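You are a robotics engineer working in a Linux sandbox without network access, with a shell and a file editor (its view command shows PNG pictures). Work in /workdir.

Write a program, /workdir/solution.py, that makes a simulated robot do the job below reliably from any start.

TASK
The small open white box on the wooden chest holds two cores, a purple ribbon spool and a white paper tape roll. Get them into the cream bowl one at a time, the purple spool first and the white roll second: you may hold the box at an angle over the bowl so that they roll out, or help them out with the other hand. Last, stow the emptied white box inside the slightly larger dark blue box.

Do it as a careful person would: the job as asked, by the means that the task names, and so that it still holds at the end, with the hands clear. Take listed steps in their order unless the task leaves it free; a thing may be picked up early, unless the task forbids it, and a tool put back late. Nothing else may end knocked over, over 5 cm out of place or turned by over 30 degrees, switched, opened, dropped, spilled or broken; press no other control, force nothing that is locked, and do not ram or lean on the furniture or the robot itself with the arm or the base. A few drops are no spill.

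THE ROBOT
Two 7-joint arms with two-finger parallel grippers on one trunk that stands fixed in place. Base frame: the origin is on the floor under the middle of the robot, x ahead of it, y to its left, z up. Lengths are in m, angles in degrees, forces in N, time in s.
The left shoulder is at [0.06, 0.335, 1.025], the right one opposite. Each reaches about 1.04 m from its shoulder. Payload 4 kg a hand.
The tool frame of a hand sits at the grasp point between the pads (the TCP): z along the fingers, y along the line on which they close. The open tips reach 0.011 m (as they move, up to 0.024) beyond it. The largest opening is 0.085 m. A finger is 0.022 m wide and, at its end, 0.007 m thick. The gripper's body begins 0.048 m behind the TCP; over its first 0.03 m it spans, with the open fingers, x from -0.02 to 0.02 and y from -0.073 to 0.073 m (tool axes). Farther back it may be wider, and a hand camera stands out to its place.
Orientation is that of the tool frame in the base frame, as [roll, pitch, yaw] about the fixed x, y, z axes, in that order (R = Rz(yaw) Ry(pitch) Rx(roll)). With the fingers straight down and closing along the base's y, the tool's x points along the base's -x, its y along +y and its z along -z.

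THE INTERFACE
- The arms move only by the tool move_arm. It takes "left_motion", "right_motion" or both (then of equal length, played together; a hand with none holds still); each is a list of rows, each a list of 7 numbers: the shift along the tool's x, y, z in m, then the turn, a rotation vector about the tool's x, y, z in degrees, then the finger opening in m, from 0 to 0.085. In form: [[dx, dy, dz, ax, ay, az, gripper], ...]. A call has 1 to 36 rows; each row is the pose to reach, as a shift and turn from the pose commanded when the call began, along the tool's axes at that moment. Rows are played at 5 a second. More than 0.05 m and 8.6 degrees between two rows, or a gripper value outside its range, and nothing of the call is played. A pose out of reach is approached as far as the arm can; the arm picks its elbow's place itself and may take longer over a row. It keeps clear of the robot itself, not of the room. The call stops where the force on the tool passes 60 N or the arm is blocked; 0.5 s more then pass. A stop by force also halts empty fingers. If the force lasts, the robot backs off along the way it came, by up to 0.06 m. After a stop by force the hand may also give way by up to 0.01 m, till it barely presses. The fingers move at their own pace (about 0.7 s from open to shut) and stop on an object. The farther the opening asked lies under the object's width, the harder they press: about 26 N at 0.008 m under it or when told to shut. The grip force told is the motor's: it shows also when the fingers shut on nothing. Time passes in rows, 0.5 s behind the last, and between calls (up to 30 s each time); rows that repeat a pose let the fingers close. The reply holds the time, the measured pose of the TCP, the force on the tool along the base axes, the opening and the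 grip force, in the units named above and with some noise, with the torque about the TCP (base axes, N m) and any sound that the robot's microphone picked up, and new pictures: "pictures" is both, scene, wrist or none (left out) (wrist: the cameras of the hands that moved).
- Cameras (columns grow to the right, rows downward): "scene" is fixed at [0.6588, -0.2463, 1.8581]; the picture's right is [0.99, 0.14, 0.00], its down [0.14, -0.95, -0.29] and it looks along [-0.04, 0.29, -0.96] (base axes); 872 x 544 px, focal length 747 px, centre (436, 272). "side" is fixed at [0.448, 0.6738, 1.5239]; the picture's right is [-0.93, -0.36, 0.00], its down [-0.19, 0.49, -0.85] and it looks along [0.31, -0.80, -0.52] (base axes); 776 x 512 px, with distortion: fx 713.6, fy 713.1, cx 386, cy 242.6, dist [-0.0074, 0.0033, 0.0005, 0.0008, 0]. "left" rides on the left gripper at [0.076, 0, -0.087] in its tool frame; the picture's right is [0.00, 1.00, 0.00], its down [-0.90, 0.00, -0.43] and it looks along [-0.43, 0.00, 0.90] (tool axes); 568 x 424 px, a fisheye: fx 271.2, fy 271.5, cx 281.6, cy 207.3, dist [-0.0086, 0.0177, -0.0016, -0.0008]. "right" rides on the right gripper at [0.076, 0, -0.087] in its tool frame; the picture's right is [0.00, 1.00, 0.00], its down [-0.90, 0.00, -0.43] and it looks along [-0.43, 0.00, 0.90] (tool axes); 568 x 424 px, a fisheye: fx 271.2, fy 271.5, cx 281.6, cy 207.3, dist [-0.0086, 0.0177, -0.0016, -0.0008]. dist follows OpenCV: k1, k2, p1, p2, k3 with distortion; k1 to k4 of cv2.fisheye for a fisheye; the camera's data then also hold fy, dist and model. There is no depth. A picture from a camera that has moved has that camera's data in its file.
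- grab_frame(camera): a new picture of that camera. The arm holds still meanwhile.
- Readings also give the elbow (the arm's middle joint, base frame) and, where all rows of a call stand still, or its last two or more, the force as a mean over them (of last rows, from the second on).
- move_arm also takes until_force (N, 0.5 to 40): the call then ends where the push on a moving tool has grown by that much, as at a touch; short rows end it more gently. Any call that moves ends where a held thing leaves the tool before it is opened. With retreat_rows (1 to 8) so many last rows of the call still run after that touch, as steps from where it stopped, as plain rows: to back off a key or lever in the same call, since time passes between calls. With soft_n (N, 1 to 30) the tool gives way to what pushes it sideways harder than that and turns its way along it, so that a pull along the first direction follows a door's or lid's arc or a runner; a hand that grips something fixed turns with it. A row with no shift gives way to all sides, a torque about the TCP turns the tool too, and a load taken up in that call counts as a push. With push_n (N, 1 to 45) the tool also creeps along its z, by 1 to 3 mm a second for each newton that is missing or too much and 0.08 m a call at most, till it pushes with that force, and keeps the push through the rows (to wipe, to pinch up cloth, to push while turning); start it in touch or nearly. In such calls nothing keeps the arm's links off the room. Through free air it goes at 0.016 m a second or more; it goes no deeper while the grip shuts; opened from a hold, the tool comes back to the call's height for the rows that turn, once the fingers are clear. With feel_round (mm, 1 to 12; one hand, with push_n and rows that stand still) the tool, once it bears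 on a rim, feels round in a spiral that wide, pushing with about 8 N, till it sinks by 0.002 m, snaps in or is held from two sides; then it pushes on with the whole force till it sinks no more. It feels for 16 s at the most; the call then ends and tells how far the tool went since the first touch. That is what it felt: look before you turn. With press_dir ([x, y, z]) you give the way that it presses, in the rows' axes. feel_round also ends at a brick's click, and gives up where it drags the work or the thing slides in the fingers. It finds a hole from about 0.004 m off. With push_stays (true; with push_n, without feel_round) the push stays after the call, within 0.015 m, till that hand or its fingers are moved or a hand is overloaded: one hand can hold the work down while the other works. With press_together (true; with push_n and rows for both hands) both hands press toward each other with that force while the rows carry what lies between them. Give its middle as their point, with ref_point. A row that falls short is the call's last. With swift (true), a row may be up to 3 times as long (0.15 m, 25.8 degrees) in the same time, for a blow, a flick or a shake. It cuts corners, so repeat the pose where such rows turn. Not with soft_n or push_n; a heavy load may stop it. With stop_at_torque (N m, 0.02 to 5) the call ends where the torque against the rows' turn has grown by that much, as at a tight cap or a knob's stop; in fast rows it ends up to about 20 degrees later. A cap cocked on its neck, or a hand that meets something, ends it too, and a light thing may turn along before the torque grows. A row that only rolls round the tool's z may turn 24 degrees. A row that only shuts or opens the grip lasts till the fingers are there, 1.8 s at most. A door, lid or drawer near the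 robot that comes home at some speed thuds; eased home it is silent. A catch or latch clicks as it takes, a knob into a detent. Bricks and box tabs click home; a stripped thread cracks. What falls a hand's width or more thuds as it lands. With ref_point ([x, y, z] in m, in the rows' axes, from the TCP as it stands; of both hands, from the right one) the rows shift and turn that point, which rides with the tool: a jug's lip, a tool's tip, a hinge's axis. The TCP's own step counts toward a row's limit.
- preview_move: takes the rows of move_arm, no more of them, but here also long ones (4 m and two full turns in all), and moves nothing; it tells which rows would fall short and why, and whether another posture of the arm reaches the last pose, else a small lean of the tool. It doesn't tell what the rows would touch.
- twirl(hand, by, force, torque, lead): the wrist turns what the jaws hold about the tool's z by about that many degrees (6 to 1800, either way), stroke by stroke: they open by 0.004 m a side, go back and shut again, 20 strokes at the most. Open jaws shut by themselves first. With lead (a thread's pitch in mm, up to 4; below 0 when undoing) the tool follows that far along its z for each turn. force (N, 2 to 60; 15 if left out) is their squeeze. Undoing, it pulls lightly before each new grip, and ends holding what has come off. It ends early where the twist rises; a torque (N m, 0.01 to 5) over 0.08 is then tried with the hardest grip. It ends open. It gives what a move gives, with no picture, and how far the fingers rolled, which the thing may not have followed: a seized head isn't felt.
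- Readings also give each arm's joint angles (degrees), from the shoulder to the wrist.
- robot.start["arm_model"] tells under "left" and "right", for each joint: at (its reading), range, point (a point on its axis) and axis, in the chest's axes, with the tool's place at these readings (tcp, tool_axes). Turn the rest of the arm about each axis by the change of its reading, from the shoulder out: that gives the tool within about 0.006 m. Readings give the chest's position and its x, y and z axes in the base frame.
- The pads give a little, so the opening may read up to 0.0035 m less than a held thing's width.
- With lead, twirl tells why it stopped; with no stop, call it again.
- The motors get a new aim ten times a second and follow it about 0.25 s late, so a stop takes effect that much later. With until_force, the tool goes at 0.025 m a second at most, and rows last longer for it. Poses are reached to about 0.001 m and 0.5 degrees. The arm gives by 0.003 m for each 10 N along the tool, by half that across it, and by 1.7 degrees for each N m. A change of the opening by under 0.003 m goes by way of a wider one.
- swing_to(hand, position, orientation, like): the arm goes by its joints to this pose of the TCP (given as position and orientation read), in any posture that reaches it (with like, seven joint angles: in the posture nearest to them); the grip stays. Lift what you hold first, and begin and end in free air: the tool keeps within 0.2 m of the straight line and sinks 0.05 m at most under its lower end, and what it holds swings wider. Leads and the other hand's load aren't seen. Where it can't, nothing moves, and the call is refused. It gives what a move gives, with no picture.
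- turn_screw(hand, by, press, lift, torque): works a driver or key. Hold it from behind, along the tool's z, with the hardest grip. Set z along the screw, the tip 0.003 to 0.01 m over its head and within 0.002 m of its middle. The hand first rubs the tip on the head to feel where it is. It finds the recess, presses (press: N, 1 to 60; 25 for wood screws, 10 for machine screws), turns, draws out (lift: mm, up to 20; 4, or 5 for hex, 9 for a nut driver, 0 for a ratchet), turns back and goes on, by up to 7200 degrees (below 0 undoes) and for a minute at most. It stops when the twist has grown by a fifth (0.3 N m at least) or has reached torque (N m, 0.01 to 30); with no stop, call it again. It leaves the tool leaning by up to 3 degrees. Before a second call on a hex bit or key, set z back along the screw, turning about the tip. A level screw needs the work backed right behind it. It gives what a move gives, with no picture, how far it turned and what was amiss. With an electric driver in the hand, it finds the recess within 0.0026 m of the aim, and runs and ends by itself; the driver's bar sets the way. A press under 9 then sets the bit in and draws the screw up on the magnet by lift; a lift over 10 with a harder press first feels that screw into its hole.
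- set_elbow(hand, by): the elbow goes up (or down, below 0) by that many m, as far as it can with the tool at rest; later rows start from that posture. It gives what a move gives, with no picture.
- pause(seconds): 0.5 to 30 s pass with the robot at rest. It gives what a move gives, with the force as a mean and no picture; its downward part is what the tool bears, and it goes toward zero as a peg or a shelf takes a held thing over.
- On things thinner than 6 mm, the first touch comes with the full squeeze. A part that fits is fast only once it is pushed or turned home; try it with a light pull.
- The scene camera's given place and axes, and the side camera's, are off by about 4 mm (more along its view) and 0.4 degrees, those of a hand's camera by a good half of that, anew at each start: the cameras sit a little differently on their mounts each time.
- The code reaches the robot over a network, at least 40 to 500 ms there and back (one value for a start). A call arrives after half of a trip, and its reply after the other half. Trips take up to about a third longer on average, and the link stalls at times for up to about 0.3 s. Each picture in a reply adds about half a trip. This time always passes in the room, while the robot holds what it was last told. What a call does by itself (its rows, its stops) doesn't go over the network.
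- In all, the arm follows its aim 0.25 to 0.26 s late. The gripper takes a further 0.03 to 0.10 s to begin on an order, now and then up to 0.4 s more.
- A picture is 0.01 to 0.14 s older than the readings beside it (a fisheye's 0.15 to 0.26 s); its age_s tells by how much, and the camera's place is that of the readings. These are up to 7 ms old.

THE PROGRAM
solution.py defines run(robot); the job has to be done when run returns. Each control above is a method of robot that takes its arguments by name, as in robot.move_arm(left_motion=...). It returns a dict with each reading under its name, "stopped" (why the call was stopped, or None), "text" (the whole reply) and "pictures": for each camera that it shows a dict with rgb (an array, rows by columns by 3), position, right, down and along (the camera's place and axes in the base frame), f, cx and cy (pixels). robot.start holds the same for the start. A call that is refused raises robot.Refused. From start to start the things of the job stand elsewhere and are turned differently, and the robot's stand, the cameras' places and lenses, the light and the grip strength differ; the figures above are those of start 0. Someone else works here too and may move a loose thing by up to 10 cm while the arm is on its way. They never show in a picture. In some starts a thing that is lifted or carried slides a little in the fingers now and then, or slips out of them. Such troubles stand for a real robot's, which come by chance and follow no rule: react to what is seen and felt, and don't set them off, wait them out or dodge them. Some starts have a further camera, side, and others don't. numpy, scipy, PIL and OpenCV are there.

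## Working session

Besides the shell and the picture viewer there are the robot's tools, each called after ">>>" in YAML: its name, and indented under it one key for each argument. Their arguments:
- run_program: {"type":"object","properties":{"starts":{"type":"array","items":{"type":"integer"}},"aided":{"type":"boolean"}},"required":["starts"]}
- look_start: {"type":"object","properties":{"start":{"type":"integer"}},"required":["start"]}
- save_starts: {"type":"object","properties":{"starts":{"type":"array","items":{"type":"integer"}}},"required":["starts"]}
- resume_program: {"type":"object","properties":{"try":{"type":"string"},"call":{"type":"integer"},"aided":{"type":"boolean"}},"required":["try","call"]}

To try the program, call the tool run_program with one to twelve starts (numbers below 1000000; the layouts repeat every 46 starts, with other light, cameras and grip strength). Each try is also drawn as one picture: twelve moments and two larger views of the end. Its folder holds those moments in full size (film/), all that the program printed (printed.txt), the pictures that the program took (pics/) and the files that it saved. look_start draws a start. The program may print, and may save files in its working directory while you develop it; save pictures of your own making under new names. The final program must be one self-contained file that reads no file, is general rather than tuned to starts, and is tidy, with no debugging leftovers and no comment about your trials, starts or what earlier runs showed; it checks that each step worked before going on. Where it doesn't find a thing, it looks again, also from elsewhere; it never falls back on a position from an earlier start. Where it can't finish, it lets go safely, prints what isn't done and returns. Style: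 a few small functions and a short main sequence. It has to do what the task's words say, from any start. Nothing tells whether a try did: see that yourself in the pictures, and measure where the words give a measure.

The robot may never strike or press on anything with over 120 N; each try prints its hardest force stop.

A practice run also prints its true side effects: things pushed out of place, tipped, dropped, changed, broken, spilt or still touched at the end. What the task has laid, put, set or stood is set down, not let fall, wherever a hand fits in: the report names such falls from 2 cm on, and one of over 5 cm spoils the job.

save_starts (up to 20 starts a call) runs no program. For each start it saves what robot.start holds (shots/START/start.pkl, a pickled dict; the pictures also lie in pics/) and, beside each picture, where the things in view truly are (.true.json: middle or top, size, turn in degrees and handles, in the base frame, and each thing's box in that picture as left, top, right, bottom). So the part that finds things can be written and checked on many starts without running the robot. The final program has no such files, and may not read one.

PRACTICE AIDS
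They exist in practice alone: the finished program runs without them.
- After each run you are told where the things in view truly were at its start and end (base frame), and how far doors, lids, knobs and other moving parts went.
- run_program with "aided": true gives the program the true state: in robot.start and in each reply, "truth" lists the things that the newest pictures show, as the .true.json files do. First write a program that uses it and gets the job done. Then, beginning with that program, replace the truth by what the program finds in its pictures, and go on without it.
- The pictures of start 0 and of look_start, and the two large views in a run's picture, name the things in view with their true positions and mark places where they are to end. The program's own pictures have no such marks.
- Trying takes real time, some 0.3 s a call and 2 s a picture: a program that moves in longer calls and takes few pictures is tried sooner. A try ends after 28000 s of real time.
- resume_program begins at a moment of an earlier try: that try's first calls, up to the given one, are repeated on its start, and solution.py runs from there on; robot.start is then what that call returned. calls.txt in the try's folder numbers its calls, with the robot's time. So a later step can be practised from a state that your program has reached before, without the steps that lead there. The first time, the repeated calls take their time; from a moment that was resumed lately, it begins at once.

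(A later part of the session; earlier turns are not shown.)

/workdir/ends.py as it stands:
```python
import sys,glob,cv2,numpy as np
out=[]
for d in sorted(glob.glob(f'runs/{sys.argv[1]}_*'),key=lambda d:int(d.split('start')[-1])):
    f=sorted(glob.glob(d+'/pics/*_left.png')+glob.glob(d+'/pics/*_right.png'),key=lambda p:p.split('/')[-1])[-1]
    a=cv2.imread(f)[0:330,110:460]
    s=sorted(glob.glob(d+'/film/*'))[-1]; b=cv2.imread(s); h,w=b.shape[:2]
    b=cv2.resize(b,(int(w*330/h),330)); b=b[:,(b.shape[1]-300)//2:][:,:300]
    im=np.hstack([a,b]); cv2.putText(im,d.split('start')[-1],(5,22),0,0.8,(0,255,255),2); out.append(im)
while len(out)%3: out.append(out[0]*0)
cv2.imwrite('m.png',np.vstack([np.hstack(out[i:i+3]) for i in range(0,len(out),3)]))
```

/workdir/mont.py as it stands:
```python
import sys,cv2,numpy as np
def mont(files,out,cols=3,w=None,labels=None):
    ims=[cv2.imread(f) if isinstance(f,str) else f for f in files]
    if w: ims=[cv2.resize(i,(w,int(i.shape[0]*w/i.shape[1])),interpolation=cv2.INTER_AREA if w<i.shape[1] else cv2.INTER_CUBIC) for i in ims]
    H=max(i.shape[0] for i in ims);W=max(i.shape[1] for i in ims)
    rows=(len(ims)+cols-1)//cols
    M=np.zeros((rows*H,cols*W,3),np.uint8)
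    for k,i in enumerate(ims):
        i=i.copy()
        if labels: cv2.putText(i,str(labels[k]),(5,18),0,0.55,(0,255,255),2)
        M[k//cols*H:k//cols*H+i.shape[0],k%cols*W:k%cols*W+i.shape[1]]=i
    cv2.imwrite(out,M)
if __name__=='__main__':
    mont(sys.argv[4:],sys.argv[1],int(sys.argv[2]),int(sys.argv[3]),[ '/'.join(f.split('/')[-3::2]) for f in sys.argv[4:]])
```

View /workdir/m.png

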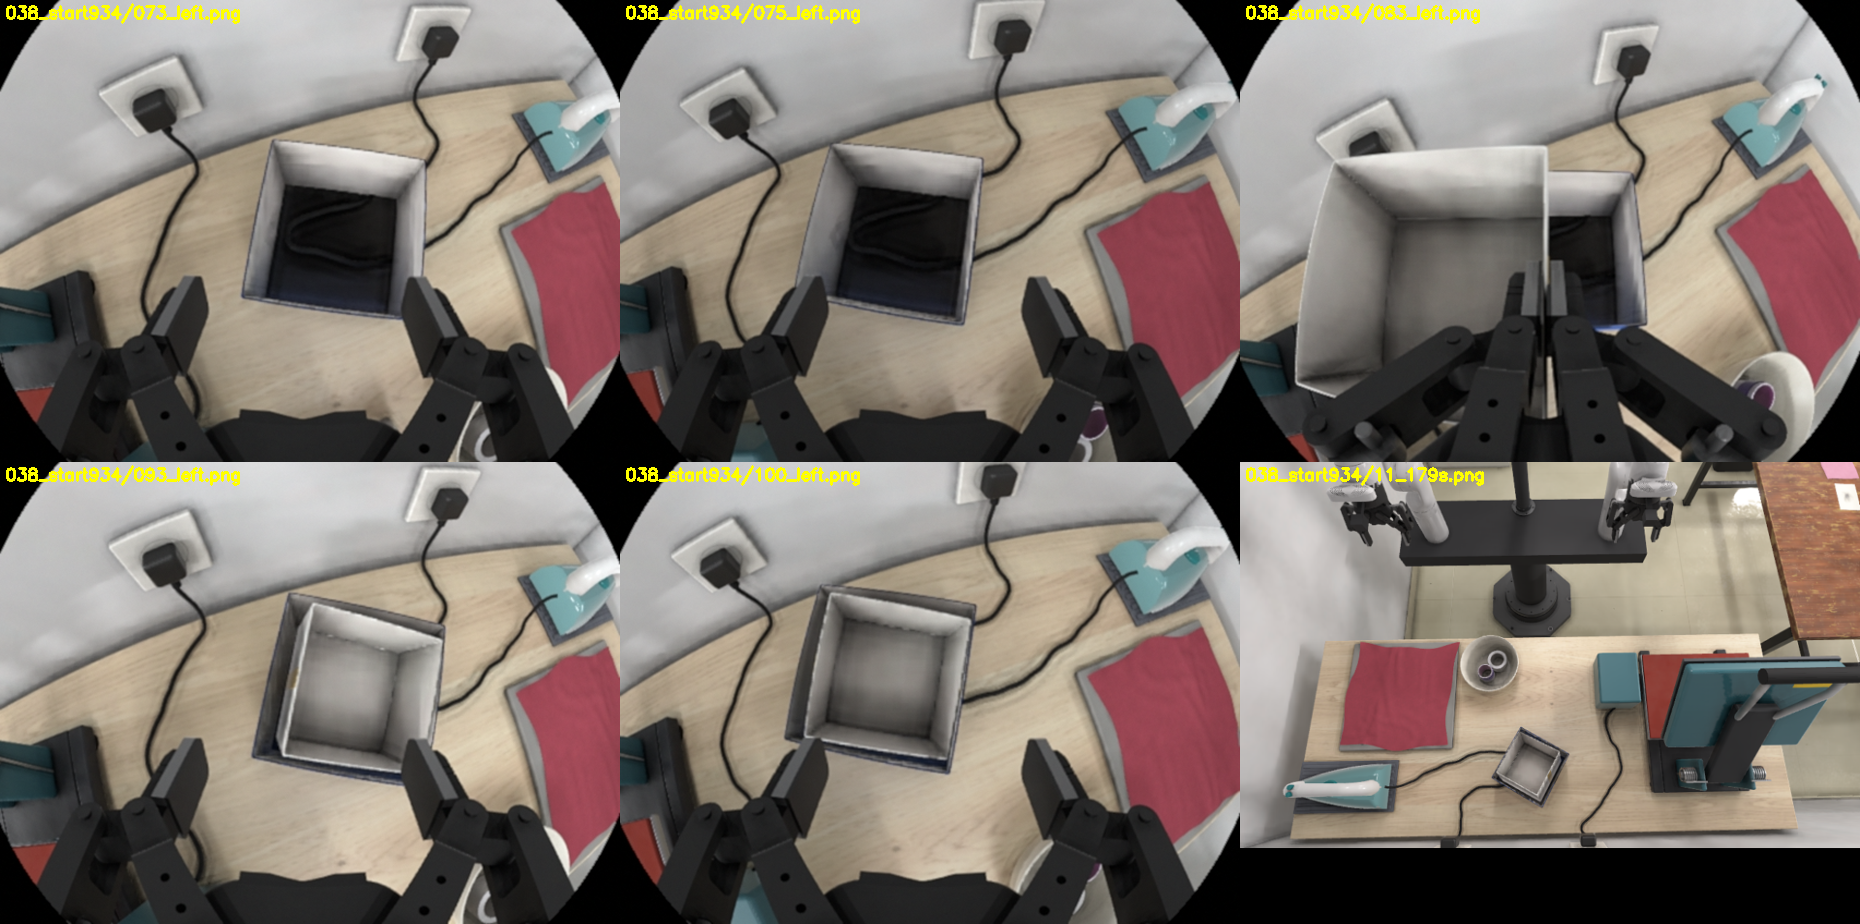

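View /workdir/m2.png

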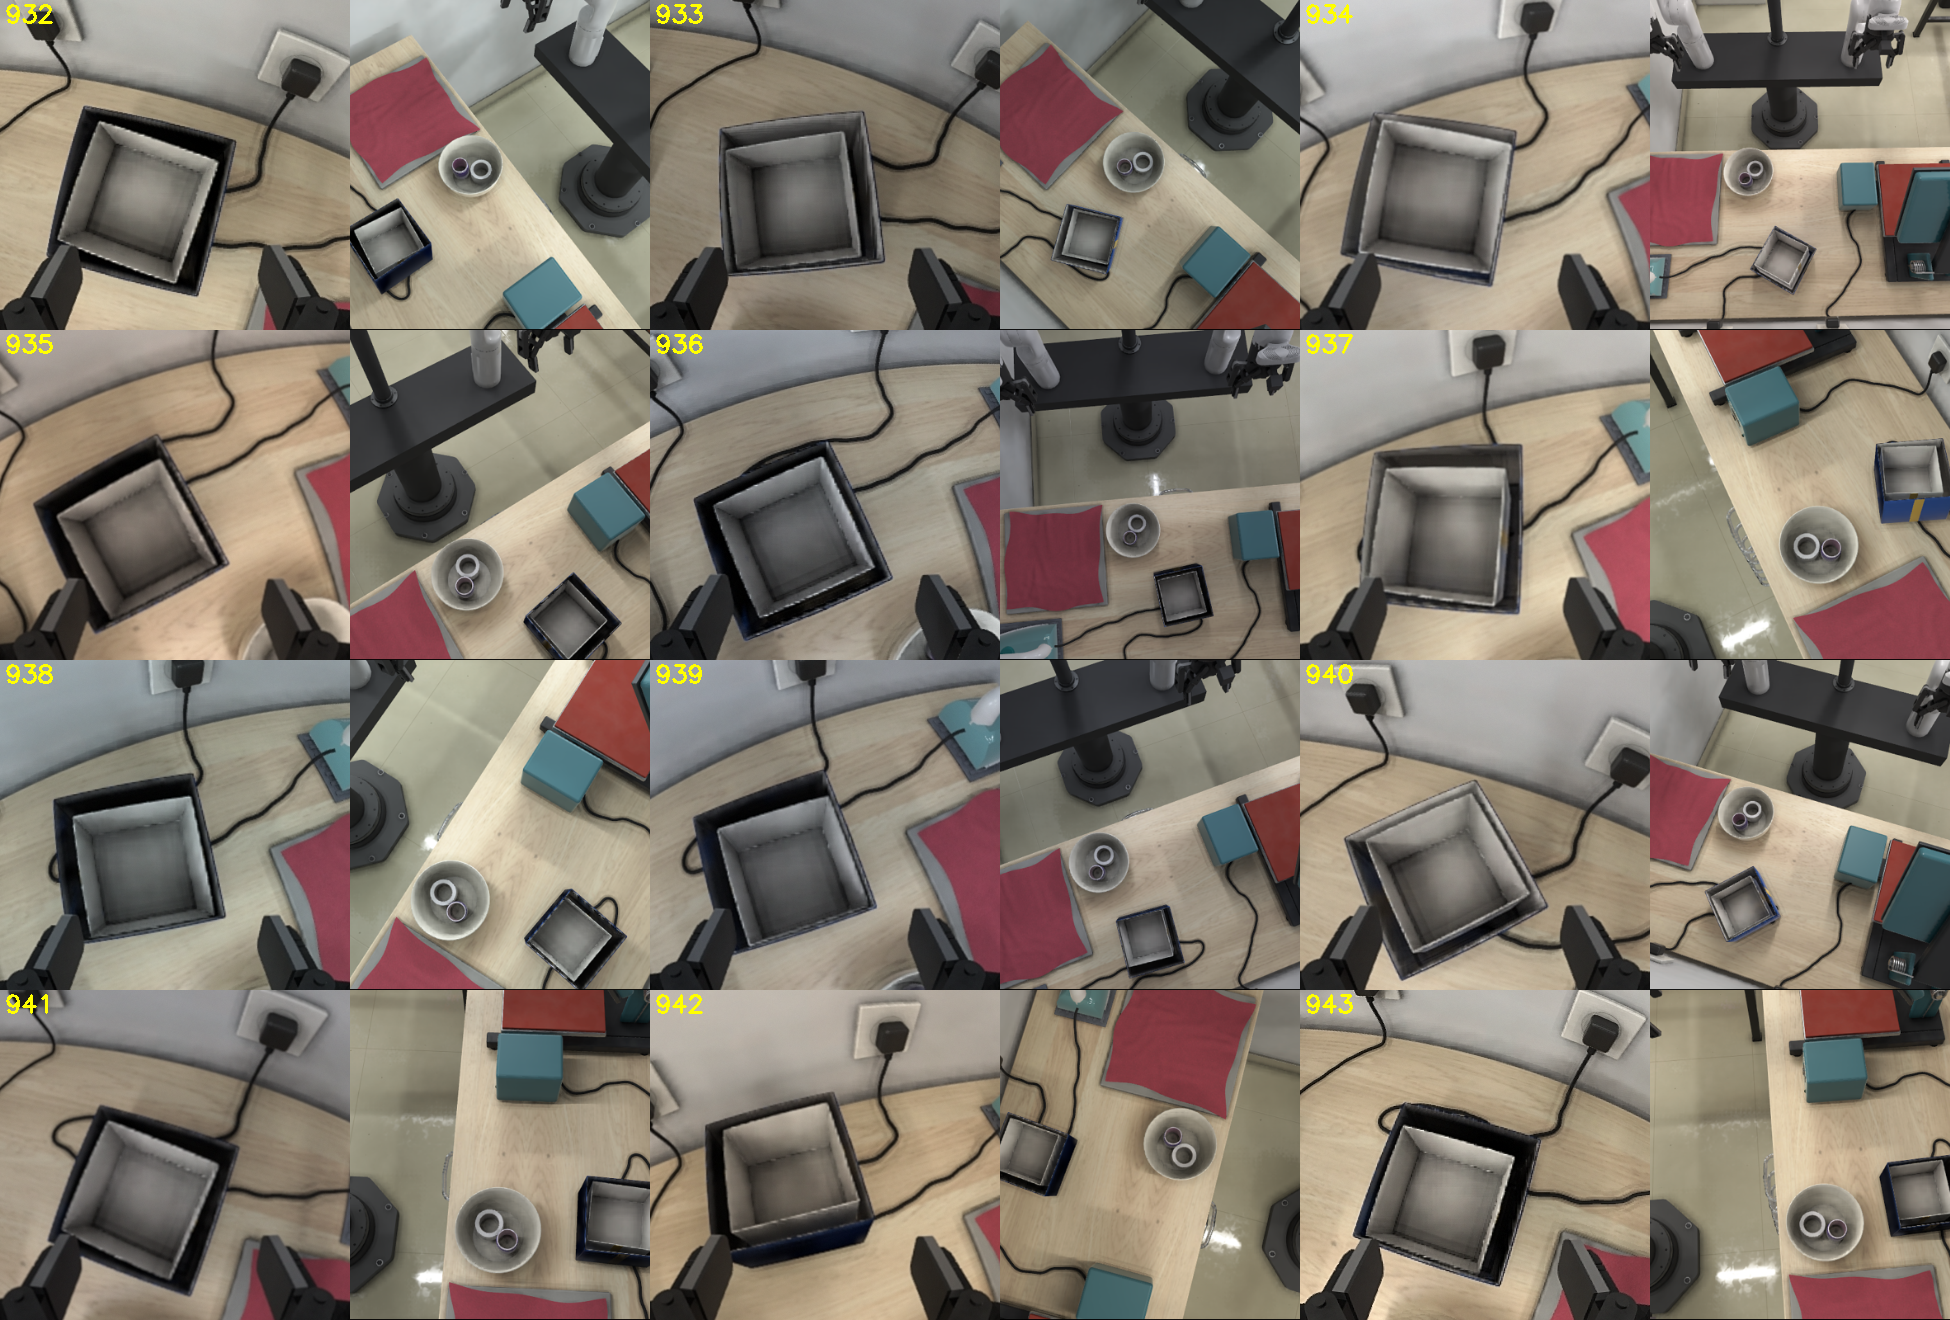

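>>> run_program:
  starts: [944,945,946,947,948,949,950,951,952,953,954,955]

```text
start 944: the program ran to its end; ended at 338 s after 136 calls; force stops 0; side effects: none; picture: runs/039_start944/film.png
truly, at the start (base frame, m): purple ribbon spool middle [0.667, 0.077, 0.88], turned 180.0 degrees; scrap bowl middle [0.64, -0.14, 0.888], turned 180.0 degrees; white tape roll middle [0.618, 0.028, 0.872], turned 180.0 degrees; small white gift box middle [0.64, 0.05, 0.894], turned 180.0 degrees; small blue gift box middle [0.832, -0.097, 0.908], turned -131.0 degrees; heat press power key middle [0.618, 0.25, 0.88], slid to -0.0 (shut 0.0, open 0.002)
truly, at the end (base frame, m): purple ribbon spool middle [0.655, -0.156, 0.88], turned 128.0 degrees; scrap bowl middle [0.636, -0.137, 0.888], turned -180.0 degrees; white tape roll middle [0.618, -0.12, 0.872], turned 152.0 degrees; small white gift box middle [0.831, -0.099, 0.902], turned 138.0 degrees; small blue gift box middle [0.832, -0.093, 0.904], turned -132.0 degrees; heat press power key middle [0.618, 0.25, 0.88], slid to -0.0 (shut 0.0, open 0.002); red wrapping cloth middle [0.705, -0.402, 0.863], its own corners [[0.544, -0.235, 0.862], [0.54, -0.54, 0.866], [0.846, -0.557, 0.864], [0.852, -0.252, 0.863]], 100% lying open; felted pressing board middle [0.703, -0.4, 0.856], turned -90.0 degrees
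truly, parts that move: heat press power key slides from 0 (shut) to 2 (open) mm: -0 at the start, -0 to -0 on the way, -0 at the end; top paper chest drawer slides from 0 (shut) to 453 (open) mm: 0 at the start, 0 to 0 on the way, 0 at the end; heat press lid turns from 0 (shut) to 55 (open) degrees: 54.9 at the start, 54.9 to 55 on the way, 55 at the end; second paper chest drawer slides from 0 (shut) to 453 (open) mm: 0 at the start, 0 to 0 on the way, 0 at the end; iron heat dial turns from 0 (shut) to 270 (open) degrees: 0 at the start, 0 to 0 on the way, 0 at the end
Trouble: the white box slipped out of the fingers
Trouble: the white box slipped out of the fingers
Trouble: the fingers met something on their way to the white box
Trouble: the white box slipped out of the fingers
Done.

start 945: the program ran to its end; ended at 205 s after 91 calls; force stops 0; side effects: none; picture: runs/039_start945/film.png
truly, at the start (base frame, m): purple ribbon spool middle [0.667, 0.077, 0.88], turned 180.0 degrees; scrap bowl middle [0.64, -0.14, 0.888], turned 180.0 degrees; white tape roll middle [0.618, 0.028, 0.872], turned 180.0 degrees; small white gift box middle [0.64, 0.05, 0.894], turned 180.0 degrees; small blue gift box middle [0.867, -0.09, 0.91], turned -135.0 degrees; heat press power key middle [0.618, 0.25, 0.88], slid to -0.0 (shut 0.0, open 0.002)
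truly, at the end (base frame, m): purple ribbon spool middle [0.655, -0.157, 0.88], turned 106.0 degrees; scrap bowl middle [0.635, -0.139, 0.888], turned 180.0 degrees; white tape roll middle [0.61, -0.134, 0.872], turned -168.0 degrees; small white gift box middle [0.853, -0.081, 0.913], turned -136.0 degrees; small blue gift box middle [0.859, -0.088, 0.912], turned -136.0 degrees; heat press power key middle [0.618, 0.25, 0.88], slid to -0.0 (shut 0.0, open 0.002); red wrapping cloth middle [0.705, -0.402, 0.863], its own corners [[0.544, -0.235, 0.862], [0.54, -0.54, 0.866], [0.846, -0.557, 0.864], [0.852, -0.252, 0.863]], 100% lying open; felted pressing board middle [0.703, -0.4, 0.856], turned -90.0 degrees
truly, parts that move: heat press power key slides from 0 (shut) to 2 (open) mm: -0 at the start, -0 to -0 on the way, -0 at the end; top paper chest drawer slides from 0 (shut) to 453 (open) mm: 0 at the start, 0 to 0 on the way, 0 at the end; heat press lid turns from 0 (shut) to 55 (open) degrees: 54.9 at the start, 54.9 to 54.9 on the way, 54.9 at the end; second paper chest drawer slides from 0 (shut) to 453 (open) mm: 0 at the start, 0 to 0 on the way, 0 at the end; iron heat dial turns from 0 (shut) to 270 (open) degrees: 0 at the start, 0 to 0 on the way, 0 at the end
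Done.

start 946: the program ran to its end; ended at 186 s after 80 calls; force stops 0; side effects: none; picture: runs/039_start946/film.png
truly, at the start (base frame, m): purple ribbon spool middle [0.667, 0.077, 0.88], turned 180.0 degrees; scrap bowl middle [0.641, -0.128, 0.888], turned 0.0 degrees; white tape roll middle [0.618, 0.028, 0.872], turned 180.0 degrees; small white gift box middle [0.64, 0.05, 0.894], turned 180.0 degrees; small blue gift box middle [0.846, -0.095, 0.918], turned -67.0 degrees; heat press power key middle [0.618, 0.25, 0.88], slid to -0.0 (shut 0.0, open 0.002)
truly, at the end (base frame, m): purple ribbon spool middle [0.657, -0.148, 0.88], turned -154.0 degrees; scrap bowl middle [0.639, -0.126, 0.888], turned 0.0 degrees; white tape roll middle [0.62, -0.109, 0.872], turned 159.0 degrees; small white gift box middle [0.844, -0.102, 0.913], turned -158.0 degrees; small blue gift box middle [0.847, -0.092, 0.914], turned -68.0 degrees; heat press power key middle [0.618, 0.25, 0.88], slid to -0.0 (shut 0.0, open 0.002); red wrapping cloth middle [0.705, -0.402, 0.863], its own corners [[0.544, -0.235, 0.862], [0.54, -0.54, 0.866], [0.846, -0.557, 0.864], [0.852, -0.252, 0.863]], 100% lying open; felted pressing board middle [0.703, -0.4, 0.856], turned -90.0 degrees
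truly, parts that move: heat press power key slides from 0 (shut) to 2 (open) mm: -0 at the start, -0 to -0 on the way, -0 at the end; top paper chest drawer slides from 0 (shut) to 453 (open) mm: 0 at the start, 0 to 0 on the way, 0 at the end; heat press lid turns from 0 (shut) to 55 (open) degrees: 54.9 at the start, 54.9 to 54.9 on the way, 54.9 at the end; second paper chest drawer slides from 0 (shut) to 453 (open) mm: 0 at the start, 0 to 0 on the way, 0 at the end; iron heat dial turns from 0 (shut) to 270 (open) degrees: 0 at the start, 0 to 0 on the way, 0 at the end
Done.

start 947: the program ran to its end; ended at 187 s after 80 calls; force stops 0; side effects: none; picture: runs/039_start947/film.png
truly, at the start (base frame, m): purple ribbon spool middle [0.667, 0.127, 0.88], turned 180.0 degrees; scrap bowl middle [0.62, -0.081, 0.888], turned -84.0 degrees; white tape roll middle [0.618, 0.078, 0.872], turned 180.0 degrees; small white gift box middle [0.64, 0.1, 0.894], turned 180.0 degrees; small blue gift box middle [0.947, -0.035, 0.905], turned 40.0 degrees; heat press power key middle [0.618, 0.3, 0.88], slid to -0.0 (shut 0.0, open 0.002)
truly, at the end (base frame, m): purple ribbon spool middle [0.642, -0.098, 0.88], turned -125.0 degrees; scrap bowl middle [0.62, -0.081, 0.888], turned -84.0 degrees; white tape roll middle [0.602, -0.065, 0.872], turned 161.0 degrees; small white gift box middle [0.952, -0.042, 0.905], turned -142.0 degrees; small blue gift box middle [0.949, -0.036, 0.903], turned 40.0 degrees; heat press power key middle [0.618, 0.3, 0.88], slid to -0.0 (shut 0.0, open 0.002); red wrapping cloth middle [0.705, -0.352, 0.863], its own corners [[0.544, -0.185, 0.862], [0.54, -0.49, 0.866], [0.846, -0.507, 0.864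], [0.852, -0.202, 0.863]], 100% lying open; felted pressing board middle [0.703, -0.35, 0.856], turned -90.0 degrees
truly, parts that move: heat press power key slides from 0 (shut) to 2 (open) mm: -0 at the start, -0 to -0 on the way, -0 at the end; top paper chest drawer slides from 0 (shut) to 453 (open) mm: 0 at the start, 0 to 0 on the way, 0 at the end; heat press lid turns from 0 (shut) to 55 (open) degrees: 54.9 at the start, 54.9 to 54.9 on the way, 54.9 at the end; second paper chest drawer slides from 0 (shut) to 453 (open) mm: 0 at the start, 0 to 0 on the way, 0 at the end; iron heat dial turns from 0 (shut) to 270 (open) degrees: 0 at the start, 0 to 0 on the way, 0 at the end
Done.

start 948: the program ran to its end; ended at 198 s after 80 calls; force stops 0; side effects: none; picture: runs/039_start948/film.png
truly, at the start (base frame, m): purple ribbon spool middle [0.667, 0.177, 0.88], turned 180.0 degrees; scrap bowl middle [0.652, -0.04, 0.888], turned 87.0 degrees; white tape roll middle [0.618, 0.128, 0.872], turned 180.0 degrees; small white gift box middle [0.64, 0.15, 0.894], turned 180.0 degrees; small blue gift box middle [0.854, -0.012, 0.907], turned -170.0 degrees; heat press power key middle [0.618, 0.35, 0.88], slid to -0.0 (shut 0.0, open 0.002)
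truly, at the end (base frame, m): purple ribbon spool middle [0.674, -0.055, 0.88], turned -128.0 degrees; scrap bowl middle [0.651, -0.04, 0.888], turned 87.0 degrees; white tape roll middle [0.631, -0.024, 0.872], turned 129.0 degrees; small white gift box middle [0.847, -0.012, 0.908], turned -167.0 degrees; small blue gift box middle [0.853, -0.016, 0.91], turned -166.0 degrees; heat press power key middle [0.618, 0.35, 0.88], slid to -0.0 (shut 0.0, open 0.002); red wrapping cloth middle [0.705, -0.302, 0.863], its own corners [[0.544, -0.135, 0.862], [0.54, -0.44, 0.866], [0.846, -0.457, 0.864], [0.852, -0.152, 0.863]], 100% lying open; felted pressing board middle [0.703, -0.3, 0.856], turned -90.0 degrees
truly, parts that move: heat press power key slides from 0 (shut) to 2 (open) mm: -0 at the start, -0 to -0 on the way, -0 at the end; top paper chest drawer slides from 0 (shut) to 453 (open) mm: 0 at the start, 0 to 0 on the way, 0 at the end; heat press lid turns from 0 (shut) to 55 (open) degrees: 54.9 at the start, 54.9 to 54.9 on the way, 54.9 at the end; second paper chest drawer slides from 0 (shut) to 453 (open) mm: 0 at the start, 0 to 0 on the way, 0 at the end; iron heat dial turns from 0 (shut) to 270 (open) degrees: 0 at the start, 0 to 0 on the way, 0 at the end
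Done.

start 949: the program ran to its end; ended at 298 s after 125 calls; force stops 0; side effects: none; picture: runs/039_start949/film.png
truly, at the start (base frame, m): purple ribbon spool middle [0.667, 0.077, 0.88], turned 180.0 degrees; scrap bowl middle [0.64, -0.14, 0.888], turned 180.0 degrees; white tape roll middle [0.618, 0.028, 0.872], turned 180.0 degrees; small white gift box middle [0.64, 0.05, 0.894], turned 180.0 degrees; small blue gift box middle [0.91, -0.061, 0.908], turned -62.0 degrees; heat press power key middle [0.618, 0.25, 0.88], slid to -0.0 (shut 0.0, open 0.002)
truly, at the end (base frame, m): purple ribbon spool middle [0.652, -0.155, 0.88], turned 109.0 degrees; scrap bowl middle [0.634, -0.135, 0.888], turned -179.0 degrees; white tape roll middle [0.615, -0.118, 0.872], turned 158.0 degrees; small white gift box middle [0.891, -0.067, 0.921], turned 122.0 degrees; small blue gift box middle [0.897, -0.071, 0.917], turned -60.0 degrees; heat press power key middle [0.618, 0.25, 0.88], slid to -0.0 (shut 0.0, open 0.002); red wrapping cloth middle [0.705, -0.402, 0.863], its own corners [[0.544, -0.235, 0.862], [0.54, -0.54, 0.866], [0.846, -0.557, 0.864], [0.852, -0.252, 0.863]], 100% lying open; felted pressing board middle [0.703, -0.4, 0.856], turned -90.0 degrees
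truly, parts that move: heat press power key slides from 0 (shut) to 2 (open) mm: -0 at the start, -0 to -0 on the way, -0 at the end; top paper chest drawer slides from 0 (shut) to 453 (open) mm: 0 at the start, 0 to 0 on the way, 0 at the end; heat press lid turns from 0 (shut) to 55 (open) degrees: 54.9 at the start, 54.9 to 55 on the way, 55 at the end; second paper chest drawer slides from 0 (shut) to 453 (open) mm: 0 at the start, 0 to 0 on the way, 0 at the end; iron heat dial turns from 0 (shut) to 270 (open) degrees: 0 at the start, 0 to 0 on the way, 0 at the end
Trouble: the white box slipped out of the fingers
Trouble: the fingers met something on their way to the white box
Trouble: the white box slipped out of the fingers
Done.

start 950: the program ran to its end; ended at 175 s after 79 calls; force stops 0; side effects: none; picture: runs/039_start950/film.png
truly, at the start (base frame, m): purple ribbon spool middle [0.667, 0.127, 0.88], turned 180.0 degrees; scrap bowl middle [0.64, -0.09, 0.888], turned 180.0 degrees; white tape roll middle [0.618, 0.078, 0.872], turned 180.0 degrees; small white gift box middle [0.64, 0.1, 0.894], turned 180.0 degrees; small blue gift box middle [0.911, -0.012, 0.908], turned 150.0 degrees; heat press power key middle [0.618, 0.3, 0.88], slid to -0.0 (shut 0.0, open 0.002)
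truly, at the end (base frame, m): purple ribbon spool middle [0.656, -0.104, 0.88], turned -125.0 degrees; scrap bowl middle [0.635, -0.089, 0.888], turned 180.0 degrees; white tape roll middle [0.61, -0.085, 0.872], turned -168.0 degrees; small white gift box middle [0.914, -0.01, 0.905], turned 144.0 degrees; small blue gift box middle [0.911, -0.014, 0.904], turned 148.0 degrees; heat press power key middle [0.618, 0.3, 0.88], slid to -0.0 (shut 0.0, open 0.002); red wrapping cloth middle [0.705, -0.352, 0.863], its own corners [[0.544, -0.185, 0.862], [0.54, -0.49, 0.866], [0.846, -0.507, 0.864], [0.852, -0.202, 0.863]], 100% lying open; felted pressing board middle [0.703, -0.35, 0.856], turned -90.0 degrees
truly, parts that move: heat press power key slides from 0 (shut) to 2 (open) mm: -0 at the start, -0 to -0 on the way, -0 at the end; top paper chest drawer slides from 0 (shut) to 453 (open) mm: 0 at the start, 0 to 0 on the way, 0 at the end; heat press lid turns from 0 (shut) to 55 (open) degrees: 54.9 at the start, 54.9 to 54.9 on the way, 54.9 at the end; second paper chest drawer slides from 0 (shut) to 453 (open) mm: 0 at the start, 0 to 0 on the way, 0 at the end; iron heat dial turns from 0 (shut) to 270 (open) degrees: 0 at the start, 0 to 0 on the way, 0 at the end
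Done.

start 951: the program ran to its end; ended at 180 s after 80 calls; force stops 0; side effects: none; picture: runs/039_start951/film.png
truly, at the start (base frame, m): purple ribbon spool middle [0.667, 0.127, 0.88], turned 180.0 degrees; scrap bowl middle [0.64, -0.09, 0.888], turned 180.0 degrees; white tape roll middle [0.618, 0.078, 0.872], turned 180.0 degrees; small white gift box middle [0.64, 0.1, 0.894], turned 180.0 degrees; small blue gift box middle [0.852, -0.03, 0.921], turned -63.0 degrees; heat press power key middle [0.618, 0.3, 0.88], slid to -0.0 (shut 0.0, open 0.002)
truly, at the end (base frame, m): purple ribbon spool middle [0.656, -0.107, 0.88], turned 137.0 degrees; scrap bowl middle [0.63, -0.089, 0.888], turned 178.0 degrees; white tape roll middle [0.605, -0.086, 0.872], turned 145.0 degrees; small white gift box middle [0.845, -0.033, 0.914], turned -154.0 degrees; small blue gift box middle [0.85, -0.03, 0.916], turned -64.0 degrees; heat press power key middle [0.618, 0.3, 0.88], slid to -0.0 (shut 0.0, open 0.002); red wrapping cloth middle [0.705, -0.352, 0.863], its own corners [[0.544, -0.185, 0.862], [0.54, -0.49, 0.866], [0.846, -0.507, 0.864], [0.852, -0.202, 0.863]], 100% lying open; felted pressing board middle [0.703, -0.35, 0.856], turned -90.0 degrees
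truly, parts that move: heat press power key slides from 0 (shut) to 2 (open) mm: -0 at the start, -0 to -0 on the way, -0 at the end; top paper chest drawer slides from 0 (shut) to 453 (open) mm: 0 at the start, 0 to 0 on the way, 0 at the end; heat press lid turns from 0 (shut) to 55 (open) degrees: 54.9 at the start, 54.9 to 54.9 on the way, 54.9 at the end; second paper chest drawer slides from 0 (shut) to 453 (open) mm: 0 at the start, 0 to 0 on the way, 0 at the end; iron heat dial turns from 0 (shut) to 270 (open) degrees: 0 at the start, 0 to 0 on the way, 0 at the end
Done.

start 952: the program ran to its end; ended at 186 s after 80 calls; force stops 0; side effects: none; picture: runs/039_start952/film.png
truly, at the start (base frame, m): purple ribbon spool middle [0.717, 0.127, 0.88], turned 180.0 degrees; scrap bowl middle [0.69, -0.09, 0.888], turned 180.0 degrees; white tape roll middle [0.668, 0.078, 0.872], turned 180.0 degrees; small white gift box middle [0.69, 0.1, 0.894], turned 180.0 degrees; small blue gift box middle [0.903, 0.044, 0.907], turned 111.0 degrees
truly, at the end (base frame, m): purple ribbon spool middle [0.706, -0.113, 0.88], turned -164.0 degrees; scrap bowl middle [0.689, -0.089, 0.888], turned 180.0 degrees; white tape roll middle [0.671, -0.072, 0.872], turned 127.0 degrees; small white gift box middle [0.896, 0.046, 0.905], turned -160.0 degrees; small blue gift box middle [0.905, 0.043, 0.904], turned 110.0 degrees; heat press power key middle [0.668, 0.3, 0.88], slid to -0.0 (shut 0.0, open 0.002)
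truly, parts that move: heat press power key slides from 0 (shut) to 2 (open) mm: -0 at the start, -0 to -0 on the way, -0 at the end; top paper chest drawer slides from 0 (shut) to 453 (open) mm: 0 at the start, 0 to 0 on the way, 0 at the end; heat press lid turns from 0 (shut) to 55 (open) degrees: 54.9 at the start, 54.9 to 54.9 on the way, 54.9 at the end; second paper chest drawer slides from 0 (shut) to 453 (open) mm: 0 at the start, 0 to 0 on the way, 0 at the end
Done.

start 953: the program ran to its end; ended at 203 s after 80 calls; force stops 0; side effects: none; picture: runs/039_start953/film.png
truly, at the start (base frame, m): purple ribbon spool middle [0.667, 0.077, 0.88], turned 180.0 degrees; scrap bowl middle [0.64, -0.14, 0.888], turned -180.0 degrees; white tape roll middle [0.618, 0.028, 0.872], turned 180.0 degrees; small white gift box middle [0.64, 0.05, 0.894], turned 180.0 degrees; small blue gift box middle [0.856, -0.121, 0.909], turned 68.0 degrees; heat press power key middle [0.617, 0.25, 0.88], slid to -0.0 (shut 0.0, open 0.002)
truly, at the end (base frame, m): purple ribbon spool middle [0.661, -0.161, 0.88], turned 116.0 degrees; scrap bowl middle [0.64, -0.14, 0.888], turned -180.0 degrees; white tape roll middle [0.619, -0.125, 0.872], turned 117.0 degrees; small white gift box middle [0.861, -0.122, 0.903], turned 157.0 degrees; small blue gift box middle [0.856, -0.123, 0.903], turned 67.0 degrees; heat press power key middle [0.617, 0.25, 0.88], slid to -0.0 (shut 0.0, open 0.002); red wrapping cloth middle [0.705, -0.402, 0.863], its own corners [[0.544, -0.235, 0.862], [0.54, -0.539, 0.866], [0.847, -0.556, 0.864], [0.852, -0.252, 0.863]], 100% lying open; felted pressing board middle [0.703, -0.4, 0.856], turned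 -90.0 degrees
truly, parts that move: heat press power key slides from 0 (shut) to 2 (open) mm: -0 at the start, -0 to -0 on the way, -0 at the end; top paper chest drawer slides from 0 (shut) to 453 (open) mm: 0 at the start, 0 to 0 on the way, 0 at the end; heat press lid turns from 0 (shut) to 55 (open) degrees: 54.9 at the start, 54.9 to 54.9 on the way, 54.9 at the end; second paper chest drawer slides from 0 (shut) to 453 (open) mm: 0 at the start, 0 to 0 on the way, 0 at the end; iron heat dial turns from 0 (shut) to 270 (open) degrees: 0 at the start, 0 to 0 on the way, 0 at the end
Done.

start 954: the program ran to its end; ended at 171 s after 79 calls; force stops 0; side effects: none; picture: runs/039_start954/film.png
truly, at the start (base frame, m): purple ribbon spool middle [0.667, 0.127, 0.88], turned 180.0 degrees; scrap bowl middle [0.663, -0.067, 0.888], turned 87.0 degrees; white tape roll middle [0.618, 0.078, 0.872], turned 180.0 degrees; small white gift box middle [0.64, 0.1, 0.894], turned 180.0 degrees; small blue gift box middle [0.899, 0.033, 0.905], turned 12.0 degrees; heat press power key middle [0.618, 0.3, 0.88], slid to -0.0 (shut 0.0, open 0.002)
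truly, at the end (base frame, m): purple ribbon spool middle [0.673, -0.082, 0.88], turned 112.0 degrees; scrap bowl middle [0.654, -0.062, 0.888], turned 87.0 degrees; white tape roll middle [0.633, -0.049, 0.872], turned 156.0 degrees; small white gift box middle [0.895, 0.036, 0.912], turned -166.0 degrees; small blue gift box middle [0.893, 0.032, 0.905], turned 14.0 degrees; heat press power key middle [0.618, 0.3, 0.88], slid to -0.0 (shut 0.0, open 0.002); red wrapping cloth middle [0.705, -0.352, 0.863], its own corners [[0.544, -0.185, 0.862], [0.54, -0.49, 0.866], [0.846, -0.507, 0.864], [0.852, -0.202, 0.863]], 100% lying open; felted pressing board middle [0.703, -0.35, 0.856], turned -90.0 degrees
truly, parts that move: heat press power key slides from 0 (shut) to 2 (open) mm: -0 at the start, -0 to -0 on the way, -0 at the end; top paper chest drawer slides from 0 (shut) to 453 (open) mm: 0 at the start, 0 to 0 on the way, 0 at the end; heat press lid turns from 0 (shut) to 55 (open) degrees: 54.9 at the start, 54.9 to 54.9 on the way, 54.9 at the end; second paper chest drawer slides from 0 (shut) to 453 (open) mm: 0 at the start, 0 to 0 on the way, 0 at the end
Done.

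start 955: the program ran to its end; ended at 200 s after 79 calls; force stops 0; side effects: none; picture: runs/039_start955/film.png
truly, at the start (base frame, m): purple ribbon spool middle [0.667, 0.177, 0.88], turned 180.0 degrees; scrap bowl middle [0.64, -0.04, 0.888], turned -180.0 degrees; white tape roll middle [0.618, 0.128, 0.872], turned 180.0 degrees; small white gift box middle [0.64, 0.15, 0.894], turned 180.0 degrees; small blue gift box middle [0.943, 0.08, 0.912], turned 52.0 degrees; heat press power key middle [0.617, 0.35, 0.88], slid to -0.0 (shut 0.0, open 0.002)
truly, at the end (base frame, m): purple ribbon spool middle [0.66, -0.055, 0.88], turned 118.0 degrees; scrap bowl middle [0.637, -0.038, 0.888], turned 180.0 degrees; white tape roll middle [0.617, -0.023, 0.872], turned 122.0 degrees; small white gift box middle [0.934, 0.086, 0.913], turned 146.0 degrees; small blue gift box middle [0.938, 0.08, 0.911], turned 55.0 degrees; heat press power key middle [0.617, 0.35, 0.88], slid to -0.0 (shut 0.0, open 0.002); red wrapping cloth middle [0.705, -0.302, 0.863], its own corners [[0.544, -0.135, 0.862], [0.54, -0.439, 0.866], [0.847, -0.456, 0.864], [0.852, -0.152, 0.863]], 100% lying open; felted pressing board middle [0.703, -0.3, 0.856], turned -90.0 degrees
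truly, parts that move: heat press power key slides from 0 (shut) to 2 (open) mm: -0 at the start, -0 to -0 on the way, -0 at the end; top paper chest drawer slides from 0 (shut) to 453 (open) mm: 0 at the start, 0 to 0 on the way, 0 at the end; heat press lid turns from 0 (shut) to 55 (open) degrees: 54.9 at the start, 54.9 to 54.9 on the way, 54.9 at the end; second paper chest drawer slides from 0 (shut) to 453 (open) mm: 0 at the start, 0 to 0 on the way, 0 at the end
Done.
```

```bash
cd /workdir && python3 ends.py 039 && sed -n '58,136p' runs/039_start944/calls.txt | tr '\n' ';' | cut -c1-2500; echo; ls runs/039_start944/pics/*.png | xargs -n1 basename | tail -32 | tr '\n' ' '; cmp solution.py final_037.py && echo same
```

```text
58 154.7 s grab_frame;59 160.5 s move_arm;60 160.8 s grab_frame;61 166.3 s move_arm;62 168.2 s move_arm;63 170.5 s move_arm;64 172.3 s move_arm;65 174.4 s move_arm;66 177.1 s move_arm;67 177.4 s grab_frame;68 179.5 s move_arm;69 179.9 s grab_frame;70 186.7 s move_arm;71 187.0 s grab_frame;72 188.9 s move_arm;73 189.3 s grab_frame;74 195.1 s move_arm;75 195.4 s grab_frame;76 200.9 s move_arm;77 202.8 s move_arm;78 205.3 s move_arm;79 207.1 s move_arm;80 209.1 s move_arm;81 211.8 s move_arm;82 212.2 s grab_frame;83 214.1 s move_arm;84 214.4 s grab_frame;85 219.6 s move_arm;86 220.0 s grab_frame;87 221.9 s move_arm;88 222.2 s grab_frame;89 228.2 s move_arm;90 228.5 s grab_frame;91 232.0 s move_arm;92 234.9 s move_arm;93 235.3 s grab_frame;94 237.2 s move_arm;95 237.6 s grab_frame;96 244.0 s move_arm;97 244.4 s grab_frame;98 246.4 s move_arm;99 246.8 s grab_frame;100 252.9 s move_arm;101 253.3 s grab_frame;102 258.8 s move_arm;103 260.6 s move_arm;104 262.9 s move_arm;105 264.6 s move_arm;106 266.7 s move_arm;107 269.9 s move_arm;108 270.3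 s grab_frame;109 272.1 s move_arm;110 272.5 s grab_frame;111 278.7 s move_arm;112 279.1 s grab_frame;113 281.0 s move_arm;114 281.4 s grab_frame;115 287.4 s move_arm;116 287.7 s grab_frame;117 293.2 s move_arm;118 295.1 s move_arm;119 297.4 s move_arm;120 301.0 s move_arm;121 301.4 s grab_frame;122 305.0 s move_arm;123 305.4 s grab_frame;124 307.9 s move_arm;125 313.4 s move_arm;126 315.0 s move_arm;127 317.1 s move_arm;128 319.8 s move_arm;129 320.1 s grab_frame;130 322.2 s move_arm;131 322.6 s grab_frame;132 327.7 s move_arm;133 328.1 s grab_frame;134 330.0 s move_arm;135 330.3 s grab_frame;136 338.1 s move_arm;

065_left.png 068_left.png 070_left.png 074_right.png 076_right.png 079_right.png 087_right.png 090_right.png 092_right.png 094_right.png 097_right.png 106_right.png 108_right.png 110_right.png 112_right.png 115_right.png 118_right.png 120_right.png 123_right.png 125_right.png 127_right.png 135_right.png 137_right.png 140_right.png 142_right.png 145_right.png 150_right.png 153_right.png 159_right.png 162_right.png 164_right.png 166_right.png same
```

View /workdir/m.png

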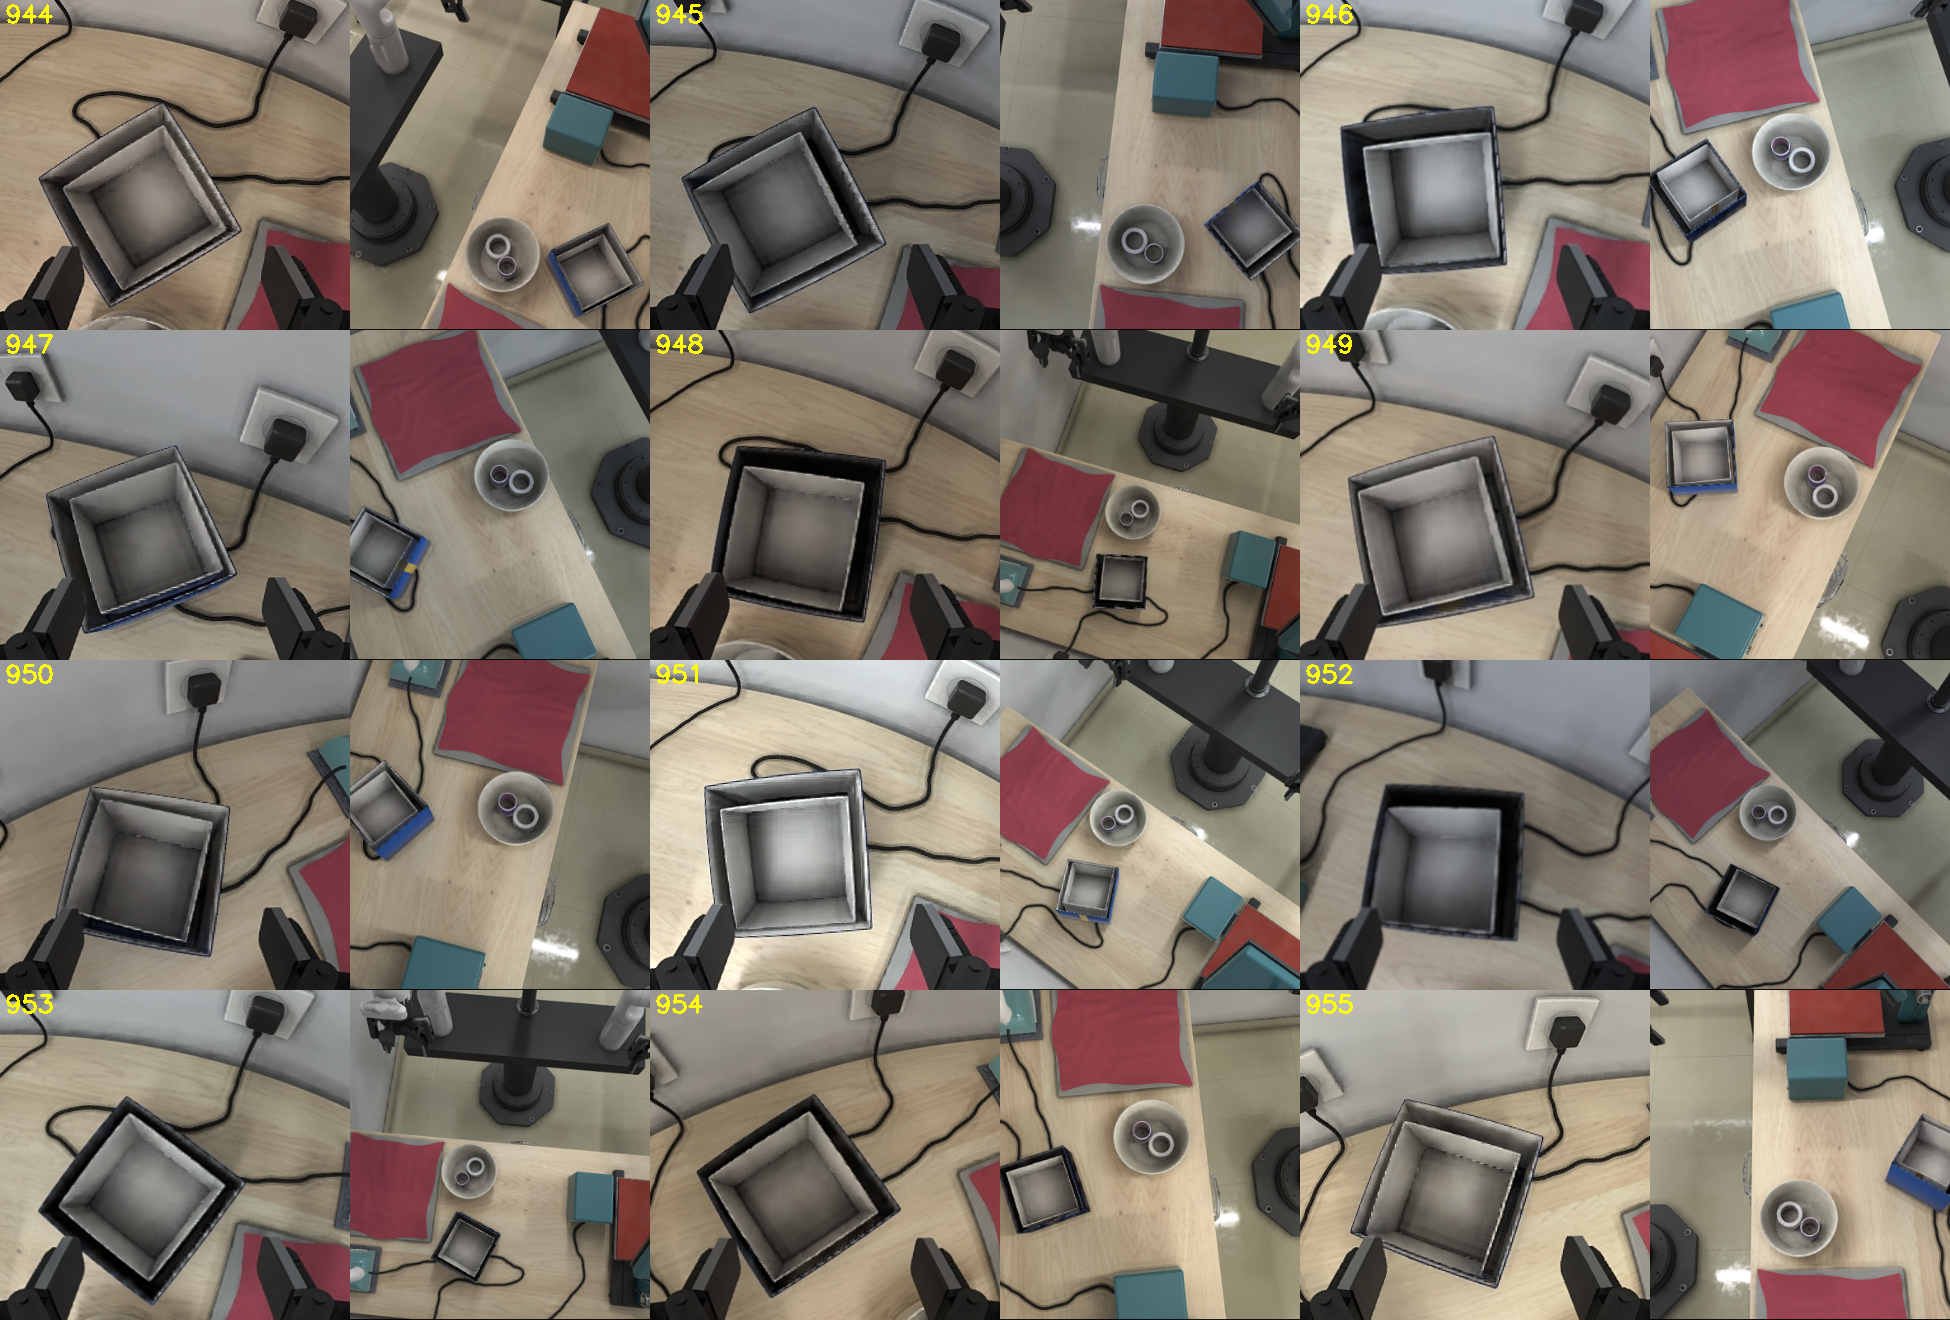

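```bash
cd /workdir && P=runs/039_start944/pics; python3 mont.py m.png 4 440 $P/079_right.png $P/087_right.png $P/097_right.png $P/106_right.png $P/115_right.png $P/127_right.png $P/135_right.png $P/145_right.png; for d in runs/015_start24 runs/020_start92 runs/020_start95 runs/033_start316; do [ -f $d/log.txt ] && { echo $d; grep -B3 "slipped" $d/log.txt | grep "^mv" | cut -c1-200; }; done
```

```text
runs/015_start24
mv#70 t208.3 r [0.632 0.109 0.934] e[-1  0  0] 0.2 F[0.4, 0.7, -0.9] o0.0028 g36.9 j4:55 
mv#71 t210.9 r [0.63  0.108 1.084] e[-2 -1  1] 0.1 F[0.5, 0.9, 0.1] o0.0 g34.7 j4:30  stopped in row 7 (right hand): the held thing left the tool; the commanded pose is now the measured one
runs/020_start92
mv#61 t171.7 r [0.63  0.157 0.936] e[-2 -1  0] 0.2 F[-0.5, 0.3, -0.1] o0.0239 g0.1 j4:46 4
mv#62 t173.6 r [0.63  0.157 0.937] e[-1 -1  0] 0.2 F[0.0, 0.3, 0.8] o0.0028 g28.4 j4:45 
mv#63 t176.1 r [0.635 0.153 1.083] e[-163  290    0] 48.2 F[1.1, -0.1, 0.5] o0.0001 g26.3 j4:28  stopped in row 9 (right hand): the held thing left the tool; the commanded pose is now the measured one
runs/020_start95
mv#61 t160.2 r [0.68  0.159 0.937] e[1 0 0] 0.2 F[-0.7, 0.6, 0.5] o0.0242 g0.1 j4:34 4
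mv#62 t161.9 r [0.68  0.159 0.937] e[0 0 1] 0.3 F[0.2, -0.2, 1.3] o0.0027 g38.2 j4:34 
mv#63 t164.2 r [0.68  0.158 1.083] e[-162  281   -6] 42.5 F[0.1, 0.6, 0.1] o0.0 g33.1 j4:27  stopped in row 8 (right hand): the held thing left the tool; the commanded pose is now the measured one
mv#102 t252.4 r [0.669 0.179 0.937] e[-2  1  3] 0.3 F[-0.4, -0.2, -0.4] o0.0236 g0.0 j4:35 4 stopped in row 7 (right hand): the force on the tool changed by as much as was asked; the commanded pose no
mv#103 t253.9 r [0.669 0.179 0.937] e[0 0 0] 0.1 F[0.5, 0.4, -0.5] o0.0027 g38.2 j4:35 
mv#104 t257.8 r [ 0.774 -0.018  1.093] e[-61 110   3] 15.1 F[0.0, -0.4, 1.0] o0.0 g35.1 j4:56  heard: thud stopped in row 17 (right hand): the held thing left the tool; the commanded pose is now the m
runs/033_start316
mv#63 t162.3 l [0.627 0.158 0.943] e[1 0 0] 0.3 F[0.0, -0.4, 0.2] o0.0028 g19.6 j4:96 
mv#64 t164.4 l [0.626 0.157 1.078] e[-1 -1  0] 0.1 F[0.8, -0.6, -0.9] o0.0 g19.1 j4:81  heard: thud
```

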